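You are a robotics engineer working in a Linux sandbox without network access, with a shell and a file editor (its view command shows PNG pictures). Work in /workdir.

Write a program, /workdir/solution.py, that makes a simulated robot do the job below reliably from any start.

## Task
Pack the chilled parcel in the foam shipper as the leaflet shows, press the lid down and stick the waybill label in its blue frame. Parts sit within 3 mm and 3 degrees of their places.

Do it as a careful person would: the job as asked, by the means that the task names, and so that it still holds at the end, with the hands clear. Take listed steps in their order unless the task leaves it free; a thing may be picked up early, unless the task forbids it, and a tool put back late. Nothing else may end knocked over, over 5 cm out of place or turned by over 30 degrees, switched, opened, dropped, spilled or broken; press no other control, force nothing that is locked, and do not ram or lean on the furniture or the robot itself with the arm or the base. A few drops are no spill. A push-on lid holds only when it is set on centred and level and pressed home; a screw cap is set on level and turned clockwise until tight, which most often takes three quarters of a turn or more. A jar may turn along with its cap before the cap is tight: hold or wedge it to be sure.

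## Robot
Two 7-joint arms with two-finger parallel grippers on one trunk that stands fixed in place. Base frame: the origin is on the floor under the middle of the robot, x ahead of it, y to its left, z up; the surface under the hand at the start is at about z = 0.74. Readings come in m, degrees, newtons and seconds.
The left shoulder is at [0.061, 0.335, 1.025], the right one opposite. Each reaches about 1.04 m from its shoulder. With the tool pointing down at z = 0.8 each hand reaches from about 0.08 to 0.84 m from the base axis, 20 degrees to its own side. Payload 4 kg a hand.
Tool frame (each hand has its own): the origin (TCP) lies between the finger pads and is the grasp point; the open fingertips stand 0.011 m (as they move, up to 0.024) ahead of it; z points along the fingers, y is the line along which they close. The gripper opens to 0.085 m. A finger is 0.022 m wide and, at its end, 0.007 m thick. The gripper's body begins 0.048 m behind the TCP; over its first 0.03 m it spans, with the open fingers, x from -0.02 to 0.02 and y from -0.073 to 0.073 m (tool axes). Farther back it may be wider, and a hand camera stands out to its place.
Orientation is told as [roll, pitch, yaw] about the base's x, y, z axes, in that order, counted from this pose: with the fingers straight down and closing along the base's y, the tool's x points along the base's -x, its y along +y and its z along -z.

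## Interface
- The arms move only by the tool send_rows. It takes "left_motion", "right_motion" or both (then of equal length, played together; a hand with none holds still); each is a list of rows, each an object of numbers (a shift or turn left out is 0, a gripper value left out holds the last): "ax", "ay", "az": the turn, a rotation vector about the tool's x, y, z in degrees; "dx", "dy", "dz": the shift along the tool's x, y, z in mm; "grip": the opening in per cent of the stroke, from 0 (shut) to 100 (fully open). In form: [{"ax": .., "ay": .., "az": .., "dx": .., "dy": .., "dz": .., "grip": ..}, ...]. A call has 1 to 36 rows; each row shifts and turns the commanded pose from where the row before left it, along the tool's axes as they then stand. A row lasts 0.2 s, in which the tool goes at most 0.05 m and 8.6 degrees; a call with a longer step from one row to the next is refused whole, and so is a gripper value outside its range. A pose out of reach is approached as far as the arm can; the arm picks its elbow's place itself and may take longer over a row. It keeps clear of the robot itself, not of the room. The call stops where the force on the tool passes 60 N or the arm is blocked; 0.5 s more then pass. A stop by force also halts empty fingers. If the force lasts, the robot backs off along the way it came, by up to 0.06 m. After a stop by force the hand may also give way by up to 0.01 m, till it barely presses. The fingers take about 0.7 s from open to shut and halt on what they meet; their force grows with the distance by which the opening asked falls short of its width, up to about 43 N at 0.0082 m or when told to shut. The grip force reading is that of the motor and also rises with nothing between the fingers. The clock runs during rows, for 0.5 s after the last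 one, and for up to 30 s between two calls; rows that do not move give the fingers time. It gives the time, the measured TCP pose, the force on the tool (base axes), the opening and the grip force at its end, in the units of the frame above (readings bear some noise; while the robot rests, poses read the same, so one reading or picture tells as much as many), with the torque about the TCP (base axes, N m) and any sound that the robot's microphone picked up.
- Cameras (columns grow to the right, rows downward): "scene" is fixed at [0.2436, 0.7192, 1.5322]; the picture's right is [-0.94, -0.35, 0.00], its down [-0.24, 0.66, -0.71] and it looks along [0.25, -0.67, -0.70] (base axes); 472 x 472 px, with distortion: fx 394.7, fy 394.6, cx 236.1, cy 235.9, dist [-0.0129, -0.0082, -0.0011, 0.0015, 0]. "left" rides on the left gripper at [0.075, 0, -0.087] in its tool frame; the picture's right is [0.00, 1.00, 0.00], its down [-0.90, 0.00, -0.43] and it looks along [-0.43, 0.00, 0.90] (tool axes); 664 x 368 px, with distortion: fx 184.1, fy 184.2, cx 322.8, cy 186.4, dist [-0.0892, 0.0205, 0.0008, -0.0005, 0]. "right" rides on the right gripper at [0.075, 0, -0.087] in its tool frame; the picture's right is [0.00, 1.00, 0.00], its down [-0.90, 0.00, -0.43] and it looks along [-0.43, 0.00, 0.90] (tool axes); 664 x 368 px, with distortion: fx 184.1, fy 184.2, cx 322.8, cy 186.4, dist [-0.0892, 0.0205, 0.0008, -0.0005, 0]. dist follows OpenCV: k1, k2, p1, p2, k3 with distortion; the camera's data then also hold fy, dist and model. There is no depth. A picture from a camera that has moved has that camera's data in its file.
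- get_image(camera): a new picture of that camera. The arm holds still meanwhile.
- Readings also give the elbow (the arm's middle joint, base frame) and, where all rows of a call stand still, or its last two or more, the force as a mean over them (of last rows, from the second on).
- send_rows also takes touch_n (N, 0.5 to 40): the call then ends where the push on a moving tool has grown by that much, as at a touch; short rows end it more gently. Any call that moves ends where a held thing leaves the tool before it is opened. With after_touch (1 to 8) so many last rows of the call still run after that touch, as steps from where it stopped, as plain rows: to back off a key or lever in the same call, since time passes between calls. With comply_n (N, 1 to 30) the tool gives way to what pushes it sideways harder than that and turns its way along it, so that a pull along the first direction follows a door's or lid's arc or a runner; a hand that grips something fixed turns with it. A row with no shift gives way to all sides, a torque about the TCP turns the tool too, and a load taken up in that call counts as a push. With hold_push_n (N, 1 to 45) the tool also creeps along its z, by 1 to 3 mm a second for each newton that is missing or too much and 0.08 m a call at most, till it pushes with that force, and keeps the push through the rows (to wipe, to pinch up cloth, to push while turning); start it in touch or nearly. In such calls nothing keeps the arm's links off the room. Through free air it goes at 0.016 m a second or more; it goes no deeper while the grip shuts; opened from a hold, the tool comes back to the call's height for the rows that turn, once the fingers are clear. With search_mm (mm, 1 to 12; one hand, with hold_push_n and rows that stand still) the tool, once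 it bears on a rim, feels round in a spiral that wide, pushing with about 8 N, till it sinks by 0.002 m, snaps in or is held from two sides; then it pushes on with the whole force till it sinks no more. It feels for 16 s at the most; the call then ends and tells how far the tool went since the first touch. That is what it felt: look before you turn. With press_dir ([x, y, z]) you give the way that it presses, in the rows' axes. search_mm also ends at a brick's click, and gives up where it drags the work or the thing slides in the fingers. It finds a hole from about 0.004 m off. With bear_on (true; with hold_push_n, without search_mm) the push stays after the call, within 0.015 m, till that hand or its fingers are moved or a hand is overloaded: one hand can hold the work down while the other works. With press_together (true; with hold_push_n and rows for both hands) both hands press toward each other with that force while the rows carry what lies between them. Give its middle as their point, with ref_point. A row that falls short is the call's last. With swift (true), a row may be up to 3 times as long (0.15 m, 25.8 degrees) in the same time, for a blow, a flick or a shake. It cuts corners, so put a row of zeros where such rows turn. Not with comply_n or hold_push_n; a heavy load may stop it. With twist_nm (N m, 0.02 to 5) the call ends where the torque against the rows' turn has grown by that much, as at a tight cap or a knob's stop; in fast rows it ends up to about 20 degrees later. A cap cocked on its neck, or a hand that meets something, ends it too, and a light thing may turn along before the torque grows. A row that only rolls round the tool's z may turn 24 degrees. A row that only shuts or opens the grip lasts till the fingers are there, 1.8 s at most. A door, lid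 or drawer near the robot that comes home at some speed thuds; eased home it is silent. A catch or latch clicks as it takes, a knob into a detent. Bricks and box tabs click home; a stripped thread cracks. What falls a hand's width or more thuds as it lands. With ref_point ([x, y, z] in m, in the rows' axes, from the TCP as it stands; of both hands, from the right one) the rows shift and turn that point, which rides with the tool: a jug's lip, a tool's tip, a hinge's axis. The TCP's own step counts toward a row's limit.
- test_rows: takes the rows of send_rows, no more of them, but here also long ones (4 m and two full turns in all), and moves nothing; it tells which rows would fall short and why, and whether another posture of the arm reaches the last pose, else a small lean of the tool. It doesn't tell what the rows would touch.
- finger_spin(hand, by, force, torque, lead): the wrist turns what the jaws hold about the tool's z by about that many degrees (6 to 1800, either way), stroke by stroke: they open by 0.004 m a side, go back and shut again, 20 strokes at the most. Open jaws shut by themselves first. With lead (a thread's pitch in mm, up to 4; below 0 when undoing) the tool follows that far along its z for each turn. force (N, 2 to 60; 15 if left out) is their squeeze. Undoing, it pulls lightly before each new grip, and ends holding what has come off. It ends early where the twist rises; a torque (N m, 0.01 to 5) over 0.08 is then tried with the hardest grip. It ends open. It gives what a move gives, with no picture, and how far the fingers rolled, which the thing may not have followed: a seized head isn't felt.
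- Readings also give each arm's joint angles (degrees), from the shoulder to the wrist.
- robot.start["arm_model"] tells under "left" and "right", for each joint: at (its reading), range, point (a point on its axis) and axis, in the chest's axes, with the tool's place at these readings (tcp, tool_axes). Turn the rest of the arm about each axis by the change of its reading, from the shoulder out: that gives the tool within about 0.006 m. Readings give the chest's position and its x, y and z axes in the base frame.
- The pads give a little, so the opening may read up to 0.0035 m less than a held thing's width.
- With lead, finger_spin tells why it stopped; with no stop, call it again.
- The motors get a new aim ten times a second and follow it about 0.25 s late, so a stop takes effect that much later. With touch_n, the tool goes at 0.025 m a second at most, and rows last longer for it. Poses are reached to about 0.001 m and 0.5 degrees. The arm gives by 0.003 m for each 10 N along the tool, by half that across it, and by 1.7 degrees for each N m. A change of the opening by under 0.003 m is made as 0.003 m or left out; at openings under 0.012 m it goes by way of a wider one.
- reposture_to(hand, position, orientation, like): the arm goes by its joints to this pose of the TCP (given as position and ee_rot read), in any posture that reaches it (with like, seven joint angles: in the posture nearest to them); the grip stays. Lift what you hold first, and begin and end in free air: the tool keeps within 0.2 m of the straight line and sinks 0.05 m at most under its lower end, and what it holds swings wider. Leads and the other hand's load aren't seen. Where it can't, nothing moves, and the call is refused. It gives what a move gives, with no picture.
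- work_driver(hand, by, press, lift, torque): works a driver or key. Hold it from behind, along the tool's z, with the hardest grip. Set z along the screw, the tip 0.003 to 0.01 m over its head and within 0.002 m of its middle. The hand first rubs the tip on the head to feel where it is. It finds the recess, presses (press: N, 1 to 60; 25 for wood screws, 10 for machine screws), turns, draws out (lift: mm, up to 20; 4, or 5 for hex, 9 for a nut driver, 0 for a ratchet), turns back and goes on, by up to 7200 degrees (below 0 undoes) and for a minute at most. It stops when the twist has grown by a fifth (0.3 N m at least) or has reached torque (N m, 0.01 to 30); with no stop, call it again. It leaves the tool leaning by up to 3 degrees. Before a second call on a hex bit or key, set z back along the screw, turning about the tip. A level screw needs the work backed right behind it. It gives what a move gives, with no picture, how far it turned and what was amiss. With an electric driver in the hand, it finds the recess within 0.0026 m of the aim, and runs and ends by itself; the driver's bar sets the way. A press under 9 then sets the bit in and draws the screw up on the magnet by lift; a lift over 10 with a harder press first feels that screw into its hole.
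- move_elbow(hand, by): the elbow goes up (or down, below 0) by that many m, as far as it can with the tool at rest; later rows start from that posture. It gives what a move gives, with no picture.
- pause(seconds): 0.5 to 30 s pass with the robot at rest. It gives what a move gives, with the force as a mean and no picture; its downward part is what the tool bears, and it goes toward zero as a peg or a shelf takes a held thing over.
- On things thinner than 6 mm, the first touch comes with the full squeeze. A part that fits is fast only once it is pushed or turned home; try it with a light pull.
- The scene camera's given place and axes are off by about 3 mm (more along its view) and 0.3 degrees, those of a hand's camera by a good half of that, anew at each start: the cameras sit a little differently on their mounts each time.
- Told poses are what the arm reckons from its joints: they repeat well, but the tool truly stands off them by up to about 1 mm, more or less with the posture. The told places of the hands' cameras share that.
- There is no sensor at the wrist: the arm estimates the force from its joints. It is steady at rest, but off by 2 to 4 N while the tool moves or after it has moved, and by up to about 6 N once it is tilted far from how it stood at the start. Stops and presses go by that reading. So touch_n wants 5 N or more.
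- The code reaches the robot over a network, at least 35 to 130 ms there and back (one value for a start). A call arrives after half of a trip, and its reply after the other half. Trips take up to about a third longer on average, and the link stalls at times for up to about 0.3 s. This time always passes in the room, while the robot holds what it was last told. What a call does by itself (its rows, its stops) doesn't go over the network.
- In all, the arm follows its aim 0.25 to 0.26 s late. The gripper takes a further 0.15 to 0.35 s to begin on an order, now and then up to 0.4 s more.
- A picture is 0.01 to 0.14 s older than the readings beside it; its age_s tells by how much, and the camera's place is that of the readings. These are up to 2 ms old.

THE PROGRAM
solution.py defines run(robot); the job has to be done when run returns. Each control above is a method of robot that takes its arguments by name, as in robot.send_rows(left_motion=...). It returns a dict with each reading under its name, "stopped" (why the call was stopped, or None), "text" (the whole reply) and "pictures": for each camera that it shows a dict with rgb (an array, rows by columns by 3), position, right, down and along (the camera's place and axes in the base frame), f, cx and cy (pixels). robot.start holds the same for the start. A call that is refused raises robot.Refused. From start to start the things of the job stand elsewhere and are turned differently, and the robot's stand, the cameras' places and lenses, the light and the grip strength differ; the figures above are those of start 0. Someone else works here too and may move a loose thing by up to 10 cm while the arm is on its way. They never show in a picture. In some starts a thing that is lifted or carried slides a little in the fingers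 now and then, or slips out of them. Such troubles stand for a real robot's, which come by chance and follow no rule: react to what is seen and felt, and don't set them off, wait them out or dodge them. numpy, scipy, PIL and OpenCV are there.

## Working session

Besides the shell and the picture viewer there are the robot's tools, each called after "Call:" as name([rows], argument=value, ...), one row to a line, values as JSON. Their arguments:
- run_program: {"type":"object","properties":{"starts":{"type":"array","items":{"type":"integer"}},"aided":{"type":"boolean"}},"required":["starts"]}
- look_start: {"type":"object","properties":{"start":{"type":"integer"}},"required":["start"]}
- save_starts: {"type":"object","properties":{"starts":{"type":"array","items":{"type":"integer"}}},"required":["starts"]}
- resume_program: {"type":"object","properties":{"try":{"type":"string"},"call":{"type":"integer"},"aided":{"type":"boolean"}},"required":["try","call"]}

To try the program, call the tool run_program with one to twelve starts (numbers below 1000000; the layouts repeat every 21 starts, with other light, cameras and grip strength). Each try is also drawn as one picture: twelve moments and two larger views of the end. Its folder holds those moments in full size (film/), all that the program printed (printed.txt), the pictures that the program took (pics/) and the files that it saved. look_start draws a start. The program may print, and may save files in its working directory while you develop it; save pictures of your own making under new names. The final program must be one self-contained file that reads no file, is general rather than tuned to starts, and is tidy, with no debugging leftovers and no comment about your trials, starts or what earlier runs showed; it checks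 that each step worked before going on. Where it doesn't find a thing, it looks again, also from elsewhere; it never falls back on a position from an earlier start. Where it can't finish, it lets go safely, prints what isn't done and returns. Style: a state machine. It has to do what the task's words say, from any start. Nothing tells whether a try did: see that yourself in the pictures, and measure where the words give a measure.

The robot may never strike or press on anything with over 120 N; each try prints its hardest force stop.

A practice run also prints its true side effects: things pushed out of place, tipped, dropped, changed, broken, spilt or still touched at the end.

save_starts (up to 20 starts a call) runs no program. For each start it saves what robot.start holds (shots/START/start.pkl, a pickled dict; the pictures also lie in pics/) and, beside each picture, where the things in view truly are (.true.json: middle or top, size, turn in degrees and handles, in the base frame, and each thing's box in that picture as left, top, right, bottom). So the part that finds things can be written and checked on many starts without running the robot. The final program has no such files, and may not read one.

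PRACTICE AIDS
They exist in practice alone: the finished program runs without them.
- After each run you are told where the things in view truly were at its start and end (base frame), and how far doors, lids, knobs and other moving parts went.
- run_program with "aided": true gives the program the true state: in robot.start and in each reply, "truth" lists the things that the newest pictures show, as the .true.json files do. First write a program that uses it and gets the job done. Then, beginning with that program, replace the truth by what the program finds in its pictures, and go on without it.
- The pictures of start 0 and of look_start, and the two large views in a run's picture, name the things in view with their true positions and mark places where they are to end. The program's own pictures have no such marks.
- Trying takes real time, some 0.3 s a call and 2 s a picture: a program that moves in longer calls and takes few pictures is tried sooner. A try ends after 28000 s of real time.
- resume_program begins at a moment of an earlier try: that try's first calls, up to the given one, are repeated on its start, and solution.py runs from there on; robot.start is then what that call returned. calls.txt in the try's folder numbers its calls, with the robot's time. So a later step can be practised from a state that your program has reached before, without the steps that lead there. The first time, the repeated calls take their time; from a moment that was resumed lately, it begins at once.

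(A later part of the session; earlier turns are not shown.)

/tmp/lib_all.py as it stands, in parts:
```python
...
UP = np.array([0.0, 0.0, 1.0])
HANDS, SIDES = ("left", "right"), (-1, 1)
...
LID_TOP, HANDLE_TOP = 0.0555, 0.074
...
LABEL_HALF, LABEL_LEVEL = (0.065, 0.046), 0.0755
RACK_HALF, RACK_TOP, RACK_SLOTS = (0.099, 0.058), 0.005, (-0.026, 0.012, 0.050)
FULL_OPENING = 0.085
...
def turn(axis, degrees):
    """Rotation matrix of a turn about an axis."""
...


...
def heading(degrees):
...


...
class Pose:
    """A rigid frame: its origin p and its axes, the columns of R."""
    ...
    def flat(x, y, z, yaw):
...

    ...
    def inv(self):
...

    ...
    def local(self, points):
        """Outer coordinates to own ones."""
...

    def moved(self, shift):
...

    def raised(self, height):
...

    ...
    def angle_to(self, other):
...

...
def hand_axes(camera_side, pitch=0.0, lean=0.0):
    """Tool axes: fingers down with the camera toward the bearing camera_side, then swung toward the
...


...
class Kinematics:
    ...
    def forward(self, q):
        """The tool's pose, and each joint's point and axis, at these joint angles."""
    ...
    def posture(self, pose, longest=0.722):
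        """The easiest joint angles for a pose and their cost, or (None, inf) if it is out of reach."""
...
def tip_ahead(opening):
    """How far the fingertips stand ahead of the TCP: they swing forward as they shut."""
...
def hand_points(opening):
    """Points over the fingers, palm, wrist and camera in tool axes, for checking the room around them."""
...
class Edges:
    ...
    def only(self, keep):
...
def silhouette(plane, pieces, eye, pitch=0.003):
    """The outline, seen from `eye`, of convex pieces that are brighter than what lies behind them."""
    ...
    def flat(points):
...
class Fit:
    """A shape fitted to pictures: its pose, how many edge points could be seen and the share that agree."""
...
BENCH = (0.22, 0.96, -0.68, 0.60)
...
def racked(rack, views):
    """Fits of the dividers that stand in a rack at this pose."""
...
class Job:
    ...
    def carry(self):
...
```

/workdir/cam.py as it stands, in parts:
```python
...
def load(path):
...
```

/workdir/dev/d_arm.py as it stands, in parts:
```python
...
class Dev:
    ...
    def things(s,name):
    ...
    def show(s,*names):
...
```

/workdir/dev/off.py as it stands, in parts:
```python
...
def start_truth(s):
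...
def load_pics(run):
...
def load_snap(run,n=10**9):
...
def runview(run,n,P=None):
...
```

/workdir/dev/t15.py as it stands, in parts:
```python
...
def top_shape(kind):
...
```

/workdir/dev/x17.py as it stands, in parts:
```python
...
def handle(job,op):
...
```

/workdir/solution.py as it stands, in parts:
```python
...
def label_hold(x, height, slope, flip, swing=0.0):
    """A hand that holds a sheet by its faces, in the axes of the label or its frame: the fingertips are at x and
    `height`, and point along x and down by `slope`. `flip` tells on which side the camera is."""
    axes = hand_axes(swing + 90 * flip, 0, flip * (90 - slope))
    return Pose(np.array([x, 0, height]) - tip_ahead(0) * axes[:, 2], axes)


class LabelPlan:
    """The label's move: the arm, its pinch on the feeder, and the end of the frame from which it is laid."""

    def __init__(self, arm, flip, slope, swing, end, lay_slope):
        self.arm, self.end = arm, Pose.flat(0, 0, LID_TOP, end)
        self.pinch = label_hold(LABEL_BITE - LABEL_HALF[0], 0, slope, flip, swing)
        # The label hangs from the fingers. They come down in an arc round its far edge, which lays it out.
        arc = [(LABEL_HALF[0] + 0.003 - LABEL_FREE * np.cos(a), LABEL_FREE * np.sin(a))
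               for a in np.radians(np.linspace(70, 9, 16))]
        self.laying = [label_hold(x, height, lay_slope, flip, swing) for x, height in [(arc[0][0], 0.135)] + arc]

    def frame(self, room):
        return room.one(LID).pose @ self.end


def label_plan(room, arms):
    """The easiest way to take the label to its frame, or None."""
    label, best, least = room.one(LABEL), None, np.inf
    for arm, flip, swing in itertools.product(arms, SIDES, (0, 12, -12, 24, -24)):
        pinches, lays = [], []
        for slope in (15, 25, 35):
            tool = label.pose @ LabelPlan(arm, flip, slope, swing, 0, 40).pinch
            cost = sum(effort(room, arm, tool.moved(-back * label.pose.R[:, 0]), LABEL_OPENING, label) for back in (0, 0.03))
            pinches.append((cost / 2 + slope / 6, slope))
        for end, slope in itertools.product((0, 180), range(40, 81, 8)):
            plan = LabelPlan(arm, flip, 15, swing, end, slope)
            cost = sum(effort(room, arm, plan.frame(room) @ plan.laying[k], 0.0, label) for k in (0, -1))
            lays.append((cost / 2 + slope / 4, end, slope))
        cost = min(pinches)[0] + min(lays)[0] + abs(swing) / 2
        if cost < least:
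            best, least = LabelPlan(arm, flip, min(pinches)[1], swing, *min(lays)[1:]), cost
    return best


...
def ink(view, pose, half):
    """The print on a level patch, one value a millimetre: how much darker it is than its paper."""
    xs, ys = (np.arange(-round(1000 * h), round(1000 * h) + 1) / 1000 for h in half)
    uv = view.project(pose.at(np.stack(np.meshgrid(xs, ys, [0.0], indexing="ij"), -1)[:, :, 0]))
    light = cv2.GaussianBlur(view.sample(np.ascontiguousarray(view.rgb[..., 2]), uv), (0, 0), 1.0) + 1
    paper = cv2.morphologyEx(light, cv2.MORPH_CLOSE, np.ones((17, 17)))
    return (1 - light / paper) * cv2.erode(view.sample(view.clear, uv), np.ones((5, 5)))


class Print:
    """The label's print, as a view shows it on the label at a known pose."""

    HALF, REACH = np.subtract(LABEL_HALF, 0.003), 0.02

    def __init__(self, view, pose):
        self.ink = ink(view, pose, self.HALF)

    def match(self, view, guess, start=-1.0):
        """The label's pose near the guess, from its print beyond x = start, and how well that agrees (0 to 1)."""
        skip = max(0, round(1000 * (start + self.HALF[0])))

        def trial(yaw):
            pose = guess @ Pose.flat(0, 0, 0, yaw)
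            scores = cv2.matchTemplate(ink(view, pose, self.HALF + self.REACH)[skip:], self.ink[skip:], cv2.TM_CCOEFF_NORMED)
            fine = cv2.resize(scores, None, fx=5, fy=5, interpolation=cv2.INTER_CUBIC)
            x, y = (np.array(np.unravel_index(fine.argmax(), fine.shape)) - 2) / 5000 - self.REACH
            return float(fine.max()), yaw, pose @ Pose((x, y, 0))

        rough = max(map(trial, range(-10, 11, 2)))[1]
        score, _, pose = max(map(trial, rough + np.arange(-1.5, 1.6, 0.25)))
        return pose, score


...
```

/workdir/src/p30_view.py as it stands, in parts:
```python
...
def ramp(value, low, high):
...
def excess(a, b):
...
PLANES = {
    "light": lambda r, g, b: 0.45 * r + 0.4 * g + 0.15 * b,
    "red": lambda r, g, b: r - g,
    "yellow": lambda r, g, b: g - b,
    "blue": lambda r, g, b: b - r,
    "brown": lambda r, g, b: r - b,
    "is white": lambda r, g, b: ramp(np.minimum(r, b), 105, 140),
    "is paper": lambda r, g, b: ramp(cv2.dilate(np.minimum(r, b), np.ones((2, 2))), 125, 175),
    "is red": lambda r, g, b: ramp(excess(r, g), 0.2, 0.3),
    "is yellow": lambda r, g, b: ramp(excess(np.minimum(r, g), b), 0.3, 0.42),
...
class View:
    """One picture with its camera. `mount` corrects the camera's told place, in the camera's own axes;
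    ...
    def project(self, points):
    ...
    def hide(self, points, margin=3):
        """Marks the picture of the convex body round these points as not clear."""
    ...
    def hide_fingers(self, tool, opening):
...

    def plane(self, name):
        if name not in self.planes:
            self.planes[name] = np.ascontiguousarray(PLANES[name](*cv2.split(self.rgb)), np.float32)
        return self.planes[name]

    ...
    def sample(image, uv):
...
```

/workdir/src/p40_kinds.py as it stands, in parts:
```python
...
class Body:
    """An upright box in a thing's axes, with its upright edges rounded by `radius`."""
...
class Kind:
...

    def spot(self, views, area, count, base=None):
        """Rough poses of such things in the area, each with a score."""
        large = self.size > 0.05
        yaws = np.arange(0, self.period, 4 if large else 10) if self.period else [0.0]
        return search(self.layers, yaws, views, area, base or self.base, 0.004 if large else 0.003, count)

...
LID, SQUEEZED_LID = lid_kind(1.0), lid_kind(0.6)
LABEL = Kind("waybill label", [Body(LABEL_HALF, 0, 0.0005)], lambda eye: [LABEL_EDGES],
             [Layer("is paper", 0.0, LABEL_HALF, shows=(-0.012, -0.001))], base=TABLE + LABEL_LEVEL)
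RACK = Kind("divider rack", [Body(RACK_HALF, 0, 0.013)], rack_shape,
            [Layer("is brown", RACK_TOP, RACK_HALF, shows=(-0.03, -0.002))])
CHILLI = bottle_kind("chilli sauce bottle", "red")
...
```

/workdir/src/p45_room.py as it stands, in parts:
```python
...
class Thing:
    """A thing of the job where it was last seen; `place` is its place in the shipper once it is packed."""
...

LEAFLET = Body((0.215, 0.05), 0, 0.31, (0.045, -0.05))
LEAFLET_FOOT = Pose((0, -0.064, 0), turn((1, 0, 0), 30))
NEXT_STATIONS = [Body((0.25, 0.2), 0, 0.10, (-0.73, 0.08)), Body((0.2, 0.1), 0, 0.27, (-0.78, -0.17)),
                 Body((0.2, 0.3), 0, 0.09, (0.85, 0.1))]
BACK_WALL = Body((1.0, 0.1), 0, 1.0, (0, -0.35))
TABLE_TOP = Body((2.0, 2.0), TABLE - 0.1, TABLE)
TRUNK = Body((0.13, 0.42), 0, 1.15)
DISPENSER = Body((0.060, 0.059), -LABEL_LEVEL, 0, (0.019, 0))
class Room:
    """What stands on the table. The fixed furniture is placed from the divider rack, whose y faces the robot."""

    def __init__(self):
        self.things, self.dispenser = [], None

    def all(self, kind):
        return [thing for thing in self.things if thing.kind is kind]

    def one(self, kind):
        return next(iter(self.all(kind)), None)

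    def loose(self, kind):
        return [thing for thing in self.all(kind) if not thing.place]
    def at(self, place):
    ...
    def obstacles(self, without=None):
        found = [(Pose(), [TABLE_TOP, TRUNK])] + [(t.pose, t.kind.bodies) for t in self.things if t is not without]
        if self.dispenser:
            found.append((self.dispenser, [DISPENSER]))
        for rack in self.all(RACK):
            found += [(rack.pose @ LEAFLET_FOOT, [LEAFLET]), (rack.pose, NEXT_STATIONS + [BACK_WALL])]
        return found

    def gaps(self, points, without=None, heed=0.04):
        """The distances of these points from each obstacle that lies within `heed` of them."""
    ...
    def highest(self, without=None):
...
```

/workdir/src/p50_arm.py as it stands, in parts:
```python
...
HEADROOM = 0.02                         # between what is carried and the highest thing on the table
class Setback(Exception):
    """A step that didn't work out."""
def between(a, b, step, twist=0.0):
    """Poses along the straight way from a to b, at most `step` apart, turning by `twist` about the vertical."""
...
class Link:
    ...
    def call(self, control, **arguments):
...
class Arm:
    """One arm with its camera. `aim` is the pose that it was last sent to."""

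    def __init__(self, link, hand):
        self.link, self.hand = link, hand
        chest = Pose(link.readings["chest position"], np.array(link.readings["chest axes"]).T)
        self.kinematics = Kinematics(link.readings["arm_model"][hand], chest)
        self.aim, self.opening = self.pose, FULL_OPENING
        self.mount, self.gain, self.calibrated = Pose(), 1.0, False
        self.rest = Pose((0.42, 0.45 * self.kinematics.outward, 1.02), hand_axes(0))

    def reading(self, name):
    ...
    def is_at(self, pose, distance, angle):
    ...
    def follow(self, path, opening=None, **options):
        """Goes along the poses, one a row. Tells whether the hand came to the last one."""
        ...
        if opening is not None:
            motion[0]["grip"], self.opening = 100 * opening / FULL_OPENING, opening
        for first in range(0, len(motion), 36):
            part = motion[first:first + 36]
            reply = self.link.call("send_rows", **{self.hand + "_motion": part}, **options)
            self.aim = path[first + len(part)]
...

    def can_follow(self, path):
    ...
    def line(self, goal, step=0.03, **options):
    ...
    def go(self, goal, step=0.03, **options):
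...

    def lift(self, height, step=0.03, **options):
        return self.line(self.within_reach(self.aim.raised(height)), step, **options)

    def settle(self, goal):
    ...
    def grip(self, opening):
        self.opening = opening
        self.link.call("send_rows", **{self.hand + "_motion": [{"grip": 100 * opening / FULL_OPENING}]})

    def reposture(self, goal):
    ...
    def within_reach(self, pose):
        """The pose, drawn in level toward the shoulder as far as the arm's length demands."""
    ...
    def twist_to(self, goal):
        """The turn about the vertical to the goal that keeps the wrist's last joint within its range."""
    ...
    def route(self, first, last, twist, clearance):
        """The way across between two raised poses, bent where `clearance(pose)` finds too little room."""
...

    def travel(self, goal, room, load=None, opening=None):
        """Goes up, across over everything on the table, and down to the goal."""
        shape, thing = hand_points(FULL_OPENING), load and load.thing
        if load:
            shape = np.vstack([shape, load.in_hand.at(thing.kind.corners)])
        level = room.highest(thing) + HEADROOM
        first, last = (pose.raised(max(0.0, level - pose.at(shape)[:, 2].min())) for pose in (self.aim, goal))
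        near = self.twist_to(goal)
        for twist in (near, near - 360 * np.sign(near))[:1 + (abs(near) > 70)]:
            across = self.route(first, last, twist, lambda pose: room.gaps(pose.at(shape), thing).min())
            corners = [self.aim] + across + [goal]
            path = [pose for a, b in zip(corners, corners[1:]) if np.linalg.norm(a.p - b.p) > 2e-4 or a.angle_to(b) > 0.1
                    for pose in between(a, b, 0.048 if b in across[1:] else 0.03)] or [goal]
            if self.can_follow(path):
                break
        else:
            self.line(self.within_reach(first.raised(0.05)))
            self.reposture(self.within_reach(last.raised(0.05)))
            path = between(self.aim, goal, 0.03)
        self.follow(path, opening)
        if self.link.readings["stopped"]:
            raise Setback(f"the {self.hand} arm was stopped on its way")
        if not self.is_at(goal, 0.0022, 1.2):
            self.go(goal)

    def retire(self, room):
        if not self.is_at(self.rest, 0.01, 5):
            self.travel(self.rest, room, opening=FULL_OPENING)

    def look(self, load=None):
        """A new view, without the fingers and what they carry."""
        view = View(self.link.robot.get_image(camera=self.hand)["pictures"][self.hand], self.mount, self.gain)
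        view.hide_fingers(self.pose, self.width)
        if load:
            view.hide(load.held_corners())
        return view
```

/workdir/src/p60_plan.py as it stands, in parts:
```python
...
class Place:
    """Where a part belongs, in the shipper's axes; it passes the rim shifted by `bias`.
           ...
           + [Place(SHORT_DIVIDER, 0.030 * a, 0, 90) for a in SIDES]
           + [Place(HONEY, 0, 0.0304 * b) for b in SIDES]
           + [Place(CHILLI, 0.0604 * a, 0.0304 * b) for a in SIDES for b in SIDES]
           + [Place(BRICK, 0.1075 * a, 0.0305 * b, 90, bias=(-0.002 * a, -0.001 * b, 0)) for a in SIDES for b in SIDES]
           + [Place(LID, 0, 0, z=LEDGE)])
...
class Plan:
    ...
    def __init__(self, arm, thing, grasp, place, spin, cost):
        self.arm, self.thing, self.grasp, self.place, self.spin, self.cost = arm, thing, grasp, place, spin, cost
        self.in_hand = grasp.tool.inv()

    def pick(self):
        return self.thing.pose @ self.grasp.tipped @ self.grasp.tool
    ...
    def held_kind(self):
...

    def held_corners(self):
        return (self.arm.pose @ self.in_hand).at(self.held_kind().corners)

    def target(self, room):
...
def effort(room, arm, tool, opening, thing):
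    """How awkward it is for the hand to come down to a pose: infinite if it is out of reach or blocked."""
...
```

```bash
cd /workdir; cp -r src src_v1; python3 - <<'EOF'
def sub(path, pairs):
    s=open(path).read()
    for a,b in pairs:
        assert s.count(a)==1,(path,a,s.count(a))
        s=s.replace(a,b)
    open(path,'w').write(s)

sub('src/p30_view.py',[
('''    "brown": lambda r, g, b: r - b,
''','''    "brown": lambda r, g, b: r - b,
    "card": lambda r, g, b: 50 * PLANES["is brown"](r, g, b),
'''),
('''    "is red":''','''    "is cream": lambda r, g, b: ramp(excess(r, b), -0.02, 0.0) * ramp(g, 80, 100),
    "is red":'''),
('''    def plane(self, name):''','''    def hide_hand(self, tool, opening):
        """Marks the picture of the other hand as not clear."""
        self.hide_fingers(tool, opening)
        points = hand_points(FULL_OPENING)
        self.hide(tool.at(points[points[:, 2] < -0.07]))

    def plane(self, name):'''),
])

sub('src/p40_kinds.py',[
('''    def spot(self, views, area, count, base=None):''','''    def top_shape(self, eye):
        """The edges that still show once the thing is packed."""
        return [edges.only(edges.points[:, 2] > self.height - 0.022) for edges in self.shape(eye)]

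    def outline(self, eye):
        """The edges of a divider that hangs free."""
        return [silhouette("card", [self.corners], eye)]

    def spot(self, views, area, count, base=None):'''),
])

sub('src/p45_room.py',[
('''LEAFLET = Body((0.215, 0.05), 0, 0.31, (0.045, -0.05))
LEAFLET_FOOT = Pose((0, -0.064, 0), turn((1, 0, 0), 30))
NEXT_STATIONS = [Body((0.25, 0.2), 0, 0.10, (-0.73, 0.08)), Body((0.2, 0.1), 0, 0.27, (-0.78, -0.17)),
                 Body((0.2, 0.3), 0, 0.09, (0.85, 0.1))]
BACK_WALL = Body((1.0, 0.1), 0, 1.0, (0, -0.35))
''','''# The fixed furniture, in the axes of the divider rack, whose y faces the robot.
LEAFLET = Body((0.215, 0.05), 0, 0.31, (0, -0.05))
LEAFLET_FOOT = Pose((0, -0.064, 0), turn((1, 0, 0), 30))
NEXT_LEAFLET_AT = -0.755
NEXT_STATIONS = [Body((0.205, 0.1125), 0, 0.092, (-0.655, 0.1425)), Body((0.2, 0.3), 0, 0.07, (0.79, 0.1))]
BACK_WALL = Body((1.0, 0.1), 0, 1.0, (0, -0.35))
'''),
('''    """What stands on the table. The fixed furniture is placed from the divider rack, whose y faces the robot."""

    def __init__(self):
        self.things, self.dispenser = [], None
''','''    """What stands on the table."""

    def __init__(self):
        self.things, self.dispenser = [], None
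        self.furniture = [(Pose(), [TABLE_TOP, TRUNK])]

    def furnish(self, rack, views):
        """Notes the rack and the furniture round it. The views tell where along the wall the leaflet leans."""
        foot, xs = rack @ LEAFLET_FOOT, np.arange(-0.4, 0.5, 0.005)
        points = foot.at([[(x, 0, z) for z in (0.04, 0.06, 0.08, 0.1, 0.12)] for x in xs])
        votes = sum(view.sample(view.clear * (view.plane("is cream") - 0.4), view.project(points)) for view in views)
        leaflet_at = xs[np.argmax(np.convolve(votes.sum(1), np.ones(85), "same"))]
        self.things.append(Thing(RACK, rack))
        self.furniture += [(foot @ Pose((x, 0, 0)), [LEAFLET]) for x in (leaflet_at, NEXT_LEAFLET_AT)]
        self.furniture.append((rack, NEXT_STATIONS + [BACK_WALL]))
'''),
('''        found = [(Pose(), [TABLE_TOP, TRUNK])] + [(t.pose, t.kind.bodies) for t in self.things if t is not without]
        if self.dispenser:
            found.append((self.dispenser, [DISPENSER]))
        for rack in self.all(RACK):
            found += [(rack.pose @ LEAFLET_FOOT, [LEAFLET]), (rack.pose, NEXT_STATIONS + [BACK_WALL])]
        return found
''','''        found = self.furniture + [(t.pose, t.kind.bodies) for t in self.things if t is not without]
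        return found + [(self.dispenser, [DISPENSER])] if self.dispenser else found
'''),
])

sub('src/p50_arm.py',[
('''`aim` is the pose that it was last sent to."""''','''`aim` is the pose that it was last sent to, `load` the plan whose thing it holds."""'''),
('''        self.aim, self.opening = self.pose, FULL_OPENING
''','''        self.aim, self.load = self.pose, None
'''),
('''            motion[0]["grip"], self.opening = 100 * opening / FULL_OPENING, opening
''','''            motion[0]["grip"] = 100 * opening / FULL_OPENING
'''),
('''        self.opening = opening
        self.link.call("send_rows"''','''        self.link.call("send_rows"'''),
('''    def travel(self, goal, room, load=None, opening=None):
        """Goes up, across over everything on the table, and down to the goal."""
        shape, thing = hand_points(FULL_OPENING), load and load.thing
        if load:
            shape = np.vstack([shape, load.in_hand.at(thing.kind.corners)])
        level = room.highest(thing) + HEADROOM
        first, last = (pose.raised(max(0.0, level - pose.at(shape)[:, 2].min())) for pose in (self.aim, goal))
        near = self.twist_to(goal)
        for twist in (near, near - 360 * np.sign(near))[:1 + (abs(near) > 70)]:
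            across = self.route(first, last, twist, lambda pose: room.gaps(pose.at(shape), thing).min())
            corners = [self.aim] + across + [goal]
            path = [pose for a, b in zip(corners, corners[1:]) if np.linalg.norm(a.p - b.p) > 2e-4 or a.angle_to(b) > 0.1
                    for pose in between(a, b, 0.048 if b in across[1:] else 0.03)] or [goal]
            if self.can_follow(path):
                break
        else:
            self.line(self.within_reach(first.raised(0.05)))
            self.reposture(self.within_reach(last.raised(0.05)))
            path = between(self.aim, goal, 0.03)
        self.follow(path, opening)
        if self.link.readings["stopped"]:
            raise Setback(f"the {self.hand} arm was stopped on its way")
        if not self.is_at(goal, 0.0022, 1.2):
            self.go(goal)

    def retire(self, room):
        if not self.is_at(self.rest, 0.01, 5):
            self.travel(self.rest, room, opening=FULL_OPENING)

    def look(self, load=None):
        """A new view, without the fingers and what they carry."""
        view = View(self.link.robot.get_image(camera=self.hand)["pictures"][self.hand], self.mount, self.gain)
        view.hide_fingers(self.pose, self.width)
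        if load:
            view.hide(load.held_corners())
        return view
''','''    def shape(self):
        """Points over the hand and its load, in tool axes."""
        return np.vstack([hand_points(FULL_OPENING)] + ([self.load.outline()] if self.load else []))

    def aloft(self, pose, room):
        """The pose, raised till the hand and its load are over everything on the table."""
        level = room.highest(self.load and self.load.thing) + HEADROOM
        return pose.raised(max(0.0, level - pose.at(self.shape())[:, 2].min()))

    def way(self, goal, room):
        """A path up, across and down to the goal that the arm can follow, or None."""
        shape, thing = self.shape(), self.load and self.load.thing
        near = self.twist_to(goal)
        for twist in (near, near - 360 * np.sign(near))[:1 + (abs(near) > 70)]:
            across = self.route(self.aloft(self.aim, room), self.aloft(goal, room), twist,
                                lambda pose: room.gaps(pose.at(shape), thing).min())
            corners = [self.aim] + across + [goal]
            path = [pose for a, b in zip(corners, corners[1:]) if np.linalg.norm(a.p - b.p) > 2e-4 or a.angle_to(b) > 0.1
                    for pose in between(a, b, 0.048 if b in across[1:] else 0.03)] or [goal]
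            if self.can_follow(path):
                return path
        return None

    def travel(self, goal, room, opening=FULL_OPENING):
        """Goes to the goal over everything on the table. Empty fingers take the given opening on the way."""
        path = self.way(goal, room)
        if not path:
            self.line(self.within_reach(self.aloft(self.aim, room).raised(0.05)))
            self.reposture(self.within_reach(self.aloft(goal, room).raised(0.05)))
            path = between(self.aim, goal, 0.03)
        self.follow(path, None if self.load else opening)
        if self.link.readings["stopped"]:
            raise Setback(f"the {self.hand} arm was stopped on its way")
        if not self.is_at(goal, 0.0022, 1.2):
            self.go(goal)

    def retire(self, room):
        if not self.is_at(self.rest, 0.01, 5):
            self.travel(self.rest, room)

    def body(self, pose):
        """Points along the arm and over its hand at a pose, each with the radius of what lies round it."""
        hand = pose.at(hand_points(FULL_OPENING))
        angles, _ = self.kinematics.posture(pose, 0.733)
        joints = self.kinematics.forward(self.reading("joint angles") if angles is None else angles)[1]
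        links = np.vstack([np.linspace(joints[1], joints[3], 8), np.linspace(joints[3], joints[5], 8)])
        return np.vstack([hand, links]), np.r_[np.zeros(len(hand)), np.full(len(links), 0.05)]

    def crowding(self, pose, others):
        """A cost that grows as the arm at this pose nears the other arm's bodies, and is infinite close by."""
        points, radii = self.body(pose)
        gap = min((spatial.distance.cdist(points, other) - radii[:, None] - thick).min() for other, thick in others)
        return 0.6 / gap if gap > 0.035 else np.inf

    def look(self):
        """A new view, without the fingers."""
        view = View(self.link.robot.get_image(camera=self.hand)["pictures"][self.hand], self.mount, self.gain)
        view.hide_fingers(self.pose, self.width)
        return view
'''),
('''    def lift(self, height, step=0.03, **options):
        return self.line(self.within_reach(self.aim.raised(height)), step, **options)
''','''    def lift(self, height):
        self.line(self.within_reach(self.aim.raised(height)))
'''),
])

sub('src/p60_plan.py',[
('0.0304 * b) for b in SIDES]\n           + [Place(CHILLI, 0.0604 * a, 0.0304 * b)','0.0302 * b) for b in SIDES]\n           + [Place(CHILLI, 0.0602 * a, 0.0302 * b)'),
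('0.1075 * a, 0.0305 * b, 90, bias=(-0.002 * a, -0.001 * b, 0))','0.1075 * a, 0.030 * b, 90, bias=(-0.002 * a, -0.0005 * b, 0))'),
('''        self.in_hand = grasp.tool.inv()

''','''        self.in_hand, self.tries = grasp.tool.inv(), 0

'''),
('''    def held_corners(self):
        return (self.arm.pose @ self.in_hand).at(self.held_kind().corners)
''','''    def is_held(self):
        if self.thing.kind is LID:
            return 0.03 < self.arm.width < 0.075
        return max(-0.005, -0.5 * self.grasp.width) < self.arm.width - self.grasp.width < 0.003

    def outline(self):
        """Points round the held thing, in tool axes."""
        return self.in_hand.at(self.held_kind().corners)
'''),
])
EOF
cat > src/p65_label.py <<'EOF'


# ---------------------------------------------------------------- handling the label

LABEL_BITE = 0.018                      # how far the fingers reach over the label's short edge
LABEL_FREE = 2 * LABEL_HALF[0] - LABEL_BITE - 0.002
LABEL_OPENING = 0.028
LABEL_TACK = (0.04, 0, 0)               # where the other hand sticks the label down before it is let go


def label_hold(x, height, slope, flip, swing=0.0):
    """A hand that holds a sheet by its faces, in the axes of the label or its frame: the fingertips are at x and
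    `height`, and point along x and down by `slope`. `flip` tells on which side the camera is."""
    axes = hand_axes(swing + 90 * flip, 0, flip * (90 - slope))
    return Pose(np.array([x, 0, height]) - tip_ahead(0) * axes[:, 2], axes)


class LabelPlan:
    """The label's move: the arm, its pinch on the feeder, and the end of the frame from which it is laid."""

    def __init__(self, arm, thing, flip, slope, swing, end, lay_slope):
        self.arm, self.thing, self.end = arm, thing, Pose.flat(0, 0, LID_TOP, end)
        self.pinch = label_hold(LABEL_BITE - LABEL_HALF[0], 0, slope, flip, swing)
        # The label hangs from the fingers. They come down in an arc round its far edge, which lays it out.
        arc = [(LABEL_HALF[0] + 0.003 - LABEL_FREE * np.cos(a), LABEL_FREE * np.sin(a))
               for a in np.radians(np.linspace(70, 9, 16))]
        self.arc = [label_hold(x, height, lay_slope, flip, swing) for x, height in [(arc[0][0], 0.135)] + arc]
        self.shift, self.tries = Pose(), 0

    def pick(self):
        return self.thing.pose @ self.pinch

    def is_held(self):
        return self.arm.width < 0.003

    def outline(self):
        """Where the label's far end may hang, in tool axes."""
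        return (tip_ahead(0) + LABEL_FREE) * np.array([UP, -self.arc[0].R[2]])

    def frame(self, room):
        return room.one(LID).pose @ self.end

    def laying(self, room):
        """The poses that lay the label out, as far as the hand keeps clear of the lid's handle."""
        path = [self.frame(room) @ self.shift @ pose for pose in self.arc]
        while len(path) > 12 and room.gaps(path[-1].at(hand_points(0.0)), self.thing).min() < 0.004:
            path.pop()
        return path


def label_plan(room, arms):
    """The easiest way to take the label to its frame, or None."""
    label, best, least = room.one(LABEL), None, np.inf
    for arm, flip, swing in itertools.product(arms, SIDES, (0, 12, -12, 24, -24)):
        pinches, lays = [], []
        for slope in (15, 25, 35):
            tool = LabelPlan(arm, label, flip, slope, swing, 0, 40).pick()
            cost = sum(effort(room, arm, tool.moved(-back * label.pose.R[:, 0]), LABEL_OPENING, label) for back in (0, 0.03))
            pinches.append((cost / 2 + slope / 6, slope))
        for end, slope in itertools.product((0, 180), range(44, 81, 6)):
            plan = LabelPlan(arm, label, flip, 15, swing, end, slope)
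            cost = sum(effort(room, arm, plan.frame(room) @ plan.arc[k], 0.0, label) for k in (0, -1))
            lays.append((cost / 2 + slope / 4, end, slope))
        cost = min(pinches)[0] + min(lays)[0] + abs(swing) / 2
        if cost < least:
            best, least = LabelPlan(arm, label, flip, min(pinches)[1], swing, *min(lays)[1:]), cost
    return best


def lookouts(room, arm, spot, others):
    """Poses from which the arm's camera sees a spot, clear of the other arm's bodies, the best first."""
    options = []
    for side, distance in itertools.product(range(0, 360, 20), (0.10, 0.14, 0.19)):
        pose = Pose(spot - distance * heading(side) + 0.06 * UP, hand_axes(side, 15 + 200 * distance))
        cost = effort(room, arm, pose, FULL_OPENING, None) + 50 * distance
        if np.isfinite(cost):
            options.append((cost + arm.crowding(pose, others), pose))
    return [pose for cost, pose in sorted(options, key=lambda option: option[0]) if np.isfinite(cost)]


def ink(view, pose, half):
    """The print on a level patch, one value a millimetre: how much darker it is than its paper."""
    xs, ys = (np.arange(-round(1000 * h), round(1000 * h) + 1) / 1000 for h in half)
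    uv = view.project(pose.at(np.stack(np.meshgrid(xs, ys, [0.0], indexing="ij"), -1)[:, :, 0]))
    light = cv2.GaussianBlur(view.sample(np.ascontiguousarray(view.rgb[..., 2]), uv), (0, 0), 1.0) + 1
    paper = cv2.morphologyEx(light, cv2.MORPH_CLOSE, np.ones((17, 17)))
    return (1 - light / paper) * cv2.erode(view.sample(view.clear, uv), np.ones((5, 5)))


class Print:
    """The label's print, as a view shows it on the label at a known pose."""

    HALF, REACH = np.subtract(LABEL_HALF, 0.003), 0.025

    def __init__(self, view, pose):
        self.ink = ink(view, pose, self.HALF)

    def match(self, view, frame, start=-1.0):
        """The label's pose in the frame's axes, from its print beyond x = start, or None if it doesn't show."""
        skip = max(0, round(1000 * (start + self.HALF[0])))

        def trial(yaw):
            turned = Pose.flat(0, 0, 0, yaw)
            seen = ink(view, frame @ turned, self.HALF + self.REACH)
            scores = cv2.matchTemplate(seen[skip:], self.ink[skip:], cv2.TM_CCOEFF_NORMED)
            fine = cv2.resize(scores, None, fx=5, fy=5, interpolation=cv2.INTER_CUBIC)
            x, y = (np.array(np.unravel_index(fine.argmax(), fine.shape)) - 2) / 5000 - self.REACH
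            return float(fine.max()), yaw, turned @ Pose((x, y, 0))

        rough = max(map(trial, range(-10, 11, 2)))[1]
        score, _, pose = max(map(trial, rough + np.arange(-1.5, 1.6, 0.25)))
        return pose if score > 0.55 else None
EOF
cd dev; cat > t16.py <<'EOF'
from off import *
for run in sorted(glob.glob('/workdir/runs/025*'))+sorted(glob.glob('/workdir/runs/009*')):
    P=load_pics(run)
    try: S=load_snap(run,0)
    except Exception as e: print(run,e); continue
    first=int(os.path.basename(sorted(glob.glob(run+'/snap/*.pkl'))[0])[:4])
    views=[runview(run,n,P)[0] for n,l in P.items() if n<=first]
    T=start_truth(int(run.split('start')[1])); ld=[t for t in T if t['name']=='long divider']
    out=[]
    for pose,score in RACK.spot(views,BENCH,4):
        f=Fit(RACK.shape,pose,views,reaches=(8,4,2,2)); p=f.pose if f.pose.R[0,1]<0 else f.pose@Pose.flat(0,0,0,180)
        r=racked(p,views); out.append((score+sum(x.share for _,x in r)/3,score,f.share,[round(x.share,2) for _,x in r],p))
    out.sort(key=lambda o:-o[0]); p=out[0][-1]
    room=Room(); room.furnish(p,views); lx=(p@LEAFLET_FOOT).local(room.furniture[1][0].p)[0]
    print(run[-7:],[(round(o[1],2),round(o[2],2),o[3]) for o in out[:2]],'err',ld and np.round(1000*(p.at([0,RACK_SLOTS[0],0])-ld[0]['centre'])[:2],1),round(p.yaw,1),'leaflet %.3f y %.3f'%(lx,p.at([lx,-0.14,0])[1]))
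EOF
python3 t16.py
```

```text
start21 [(0.79, 0.93, [0.81, 0.91, 0.95]), (0.49, 0.84, [0.41])] err [-1.1  0.1] 90.0 leaflet 0.050 y -0.020
start22 [(0.78, 0.66, [0.7, 0.76, 0.77]), (0.4, 0.31, [])] err [-1.9 -0.2] 89.5 leaflet 0.055 y 0.084
start27 [(0.77, 0.7, [0.59, 0.57, 0.6]), (0.52, 0.26, [0.3])] err [-0.2  0.4] 90.0 leaflet 0.070 y -0.050
start29 [(0.74, 0.41, [0.61, 0.62, 0.65]), (0.51, 0.74, [])] err [-3.   2.3] 91.1 leaflet 0.040 y -0.125
start30 [(0.79, 0.53, [0.68, 0.76, 0.7]), (0.41, 0.35, [])] err [-2.8  1.9] 90.6 leaflet 0.040 y 0.023
start31 [(0.7, 0.55, [0.63, 0.68, 0.73]), (0.5, 0.88, [])] err [-0.2  0.7] 90.0 leaflet 0.055 y -0.014
start32 [(0.76, 0.7, [0.71, 0.75, 0.88]), (0.4, 0.49, [0.38, 0.39])] err [-0.9  0.7] 90.0 leaflet 0.050 y -0.019
start33 [(0.73, 0.7, [0.54, 0.69, 0.65]), (0.4, 0.24, [0.47, 0.62])] err [-1.6  1.4] 89.9 leaflet 0.020 y 0.051
start35 [(0.75, 0.6, [0.56, 0.6, 0.57]), (0.51, 0.22, [0.31])] err [-3.6  0.6] 90.1 leaflet 0.145 y 0.026
start37 [(0.77, 0.71, [0.77, 0.9, 0.93]), (0.47, 0.33, [0.34])] err [-0.7  1. ] 90.0 leaflet 0.030 y -0.089
start39 [(0.76, 0.77, [0.6, 0.71, 0.71]), (0.44, 0.31, [0.49, 0.65])] err [-1.7  0.9] 90.1 leaflet 0.110 y 0.041
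start40 [(0.79, 0.7, [0.82, 0.96, 0.97]), (0.39, 0.46, [])] err [-1.2 -0.3] 89.9 leaflet -0.015 y -0.035
_start0 [(0.77, 0.9, [0.75, 0.92, 0.96]), (0.48, 0.81, [0.33])] err [-0.9  0.4] 89.9 leaflet 0.050 y -0.020
start12 [(0.72, 0.81, [0.77, 0.92, 0.88]), (0.41, 0.33, [0.68, 0.92])] err [-0.8  0. ] 89.9 leaflet 0.020 y 0.050
start19 [(0.86, 0.84, [0.49, 0.39, 0.51]), (0.37, 0.17, [])] err [0.3 2.2] 89.9 leaflet -0.020 y -0.038
_start3 [(0.75, 0.52, [0.46, 0.54, 0.56]), (0.42, 0.25, [0.34, 0.54])] err [-2.2  0.7] 90.0 leaflet 0.065 y 0.096
_start5 [(0.74, 0.8, [0.67, 0.78, 0.85]), (0.39, 0.45, [])] err [-0.4  1.9] 90.2 leaflet 0.065 y 0.047
_start8 [(0.74, 0.49, [0.66, 0.68, 0.59]), (0.47, 0.83, [0.3])] err [-2.6  0.5] 91.1 leaflet 0.040 y -0.127
```

```bash
cd /workdir && wc -l src/*.py && cat src/p00_head.py src/p05_const.py src/p10_geom.py
```

```text
   11 src/p00_head.py
   12 src/p05_const.py
   87 src/p10_geom.py
   73 src/p20_kin.py
   40 src/p25_hand.py
  109 src/p30_view.py
  195 src/p35_fit.py
  134 src/p40_kinds.py
   81 src/p45_room.py
  212 src/p50_arm.py
  139 src/p60_plan.py
  112 src/p65_label.py
  467 src/p70_job.py
 1672 total
"""Pack the chilled parcel: dividers, bottles, ice bricks, lid and waybill label."""
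import functools
import itertools

import cv2
import numpy as np
from scipy import ndimage, spatial
from scipy.spatial.transform import Rotation

UP = np.array([0.0, 0.0, 1.0])
HANDS, SIDES = ("left", "right"), (-1, 1)
# Sizes in metres. A thing's origin is the middle of its underside, its x its long level axis.
TABLE = 0.740
SHIPPER_HALF = (0.1365, 0.078)          # outside of the shipper and of the lid
CAVITY_HALF = (0.119, 0.0605)
CROSS_WALL = 0.093                      # the walls between the bottles' bay and the brick pockets
FLOOR, WALL_TOP, LEDGE, LIP, CAPS = 0.015, 0.042, 0.054, 0.063, 0.093
LID_TOP, HANDLE_TOP = 0.0555, 0.074
HANDLE_AT, HANDLE_HALF = 0.101, (0.011, 0.035)
FRAME_HALF, FRAME_LINE = (0.0745, 0.0555), 0.004
LABEL_HALF, LABEL_LEVEL = (0.065, 0.046), 0.0755
RACK_HALF, RACK_TOP, RACK_SLOTS = (0.099, 0.058), 0.005, (-0.026, 0.012, 0.050)
FULL_OPENING = 0.085


# ---------------------------------------------------------------- geometry

def unit(v):
    v = np.asarray(v, float)
    return v / np.linalg.norm(v, axis=-1, keepdims=True)


def turn(axis, degrees):
    """Rotation matrix of a turn about an axis."""
    return Rotation.from_rotvec(unit(axis) * degrees, degrees=True).as_matrix()


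def turn_vector(R):
    """Rotation vector of a matrix, in degrees."""
    return Rotation.from_matrix(R).as_rotvec(degrees=True)


def heading(degrees):
    return np.array([np.cos(np.radians(degrees)), np.sin(np.radians(degrees)), 0.0])


def bearing(v):
    return float(np.degrees(np.arctan2(v[1], v[0])))


def wrap(degrees, period=360.0):
    return (degrees + period / 2) % period - period / 2


class Pose:
    """A rigid frame: its origin p and its axes, the columns of R."""

    def __init__(self, p=(0, 0, 0), R=None):
        self.p = np.array(p, float)
        self.R = np.eye(3) if R is None else np.array(R, float)

    @staticmethod
    def flat(x, y, z, yaw):
        return Pose((x, y, z), turn(UP, yaw))

    def __matmul__(self, other):
        return Pose(self.p + self.R @ other.p, self.R @ other.R)

    def inv(self):
        return Pose(-self.R.T @ self.p, self.R.T)

    def at(self, points):
        """Own coordinates to outer ones."""
        return np.asarray(points, float) @ self.R.T + self.p

    def local(self, points):
        """Outer coordinates to own ones."""
        return (np.asarray(points, float) - self.p) @ self.R

    def moved(self, shift):
        return Pose(self.p + shift, self.R)

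    def raised(self, height):
        return self.moved(UP * height)

    def at_height(self, z):
        return self.raised(z - self.p[2])

    def nudged(self, step):
        """Shifted by step[:3] and turned by step[3:] (radians) about its origin, in outer axes."""
        return Pose(self.p + step[:3], Rotation.from_rotvec(step[3:6]).as_matrix() @ self.R)

    def angle_to(self, other):
        return float(np.linalg.norm(turn_vector(self.R.T @ other.R)))

    @property
    def yaw(self):
        return bearing(self.R[:, 0])

    @property
    def tilt(self):
        return float(np.degrees(np.arccos(np.clip(self.R[2, 2], -1, 1))))


def hand_axes(camera_side, pitch=0.0, lean=0.0):
    """Tool axes: fingers down with the camera toward the bearing camera_side, then swung toward the
    camera's side by pitch (about the closing line) and toward the tool's y by lean."""
    x = heading(camera_side)
    R = np.column_stack([x, np.cross(-UP, x), -UP])
    return R @ turn((0, 1, 0), pitch) @ turn((-1, 0, 0), lean)
```

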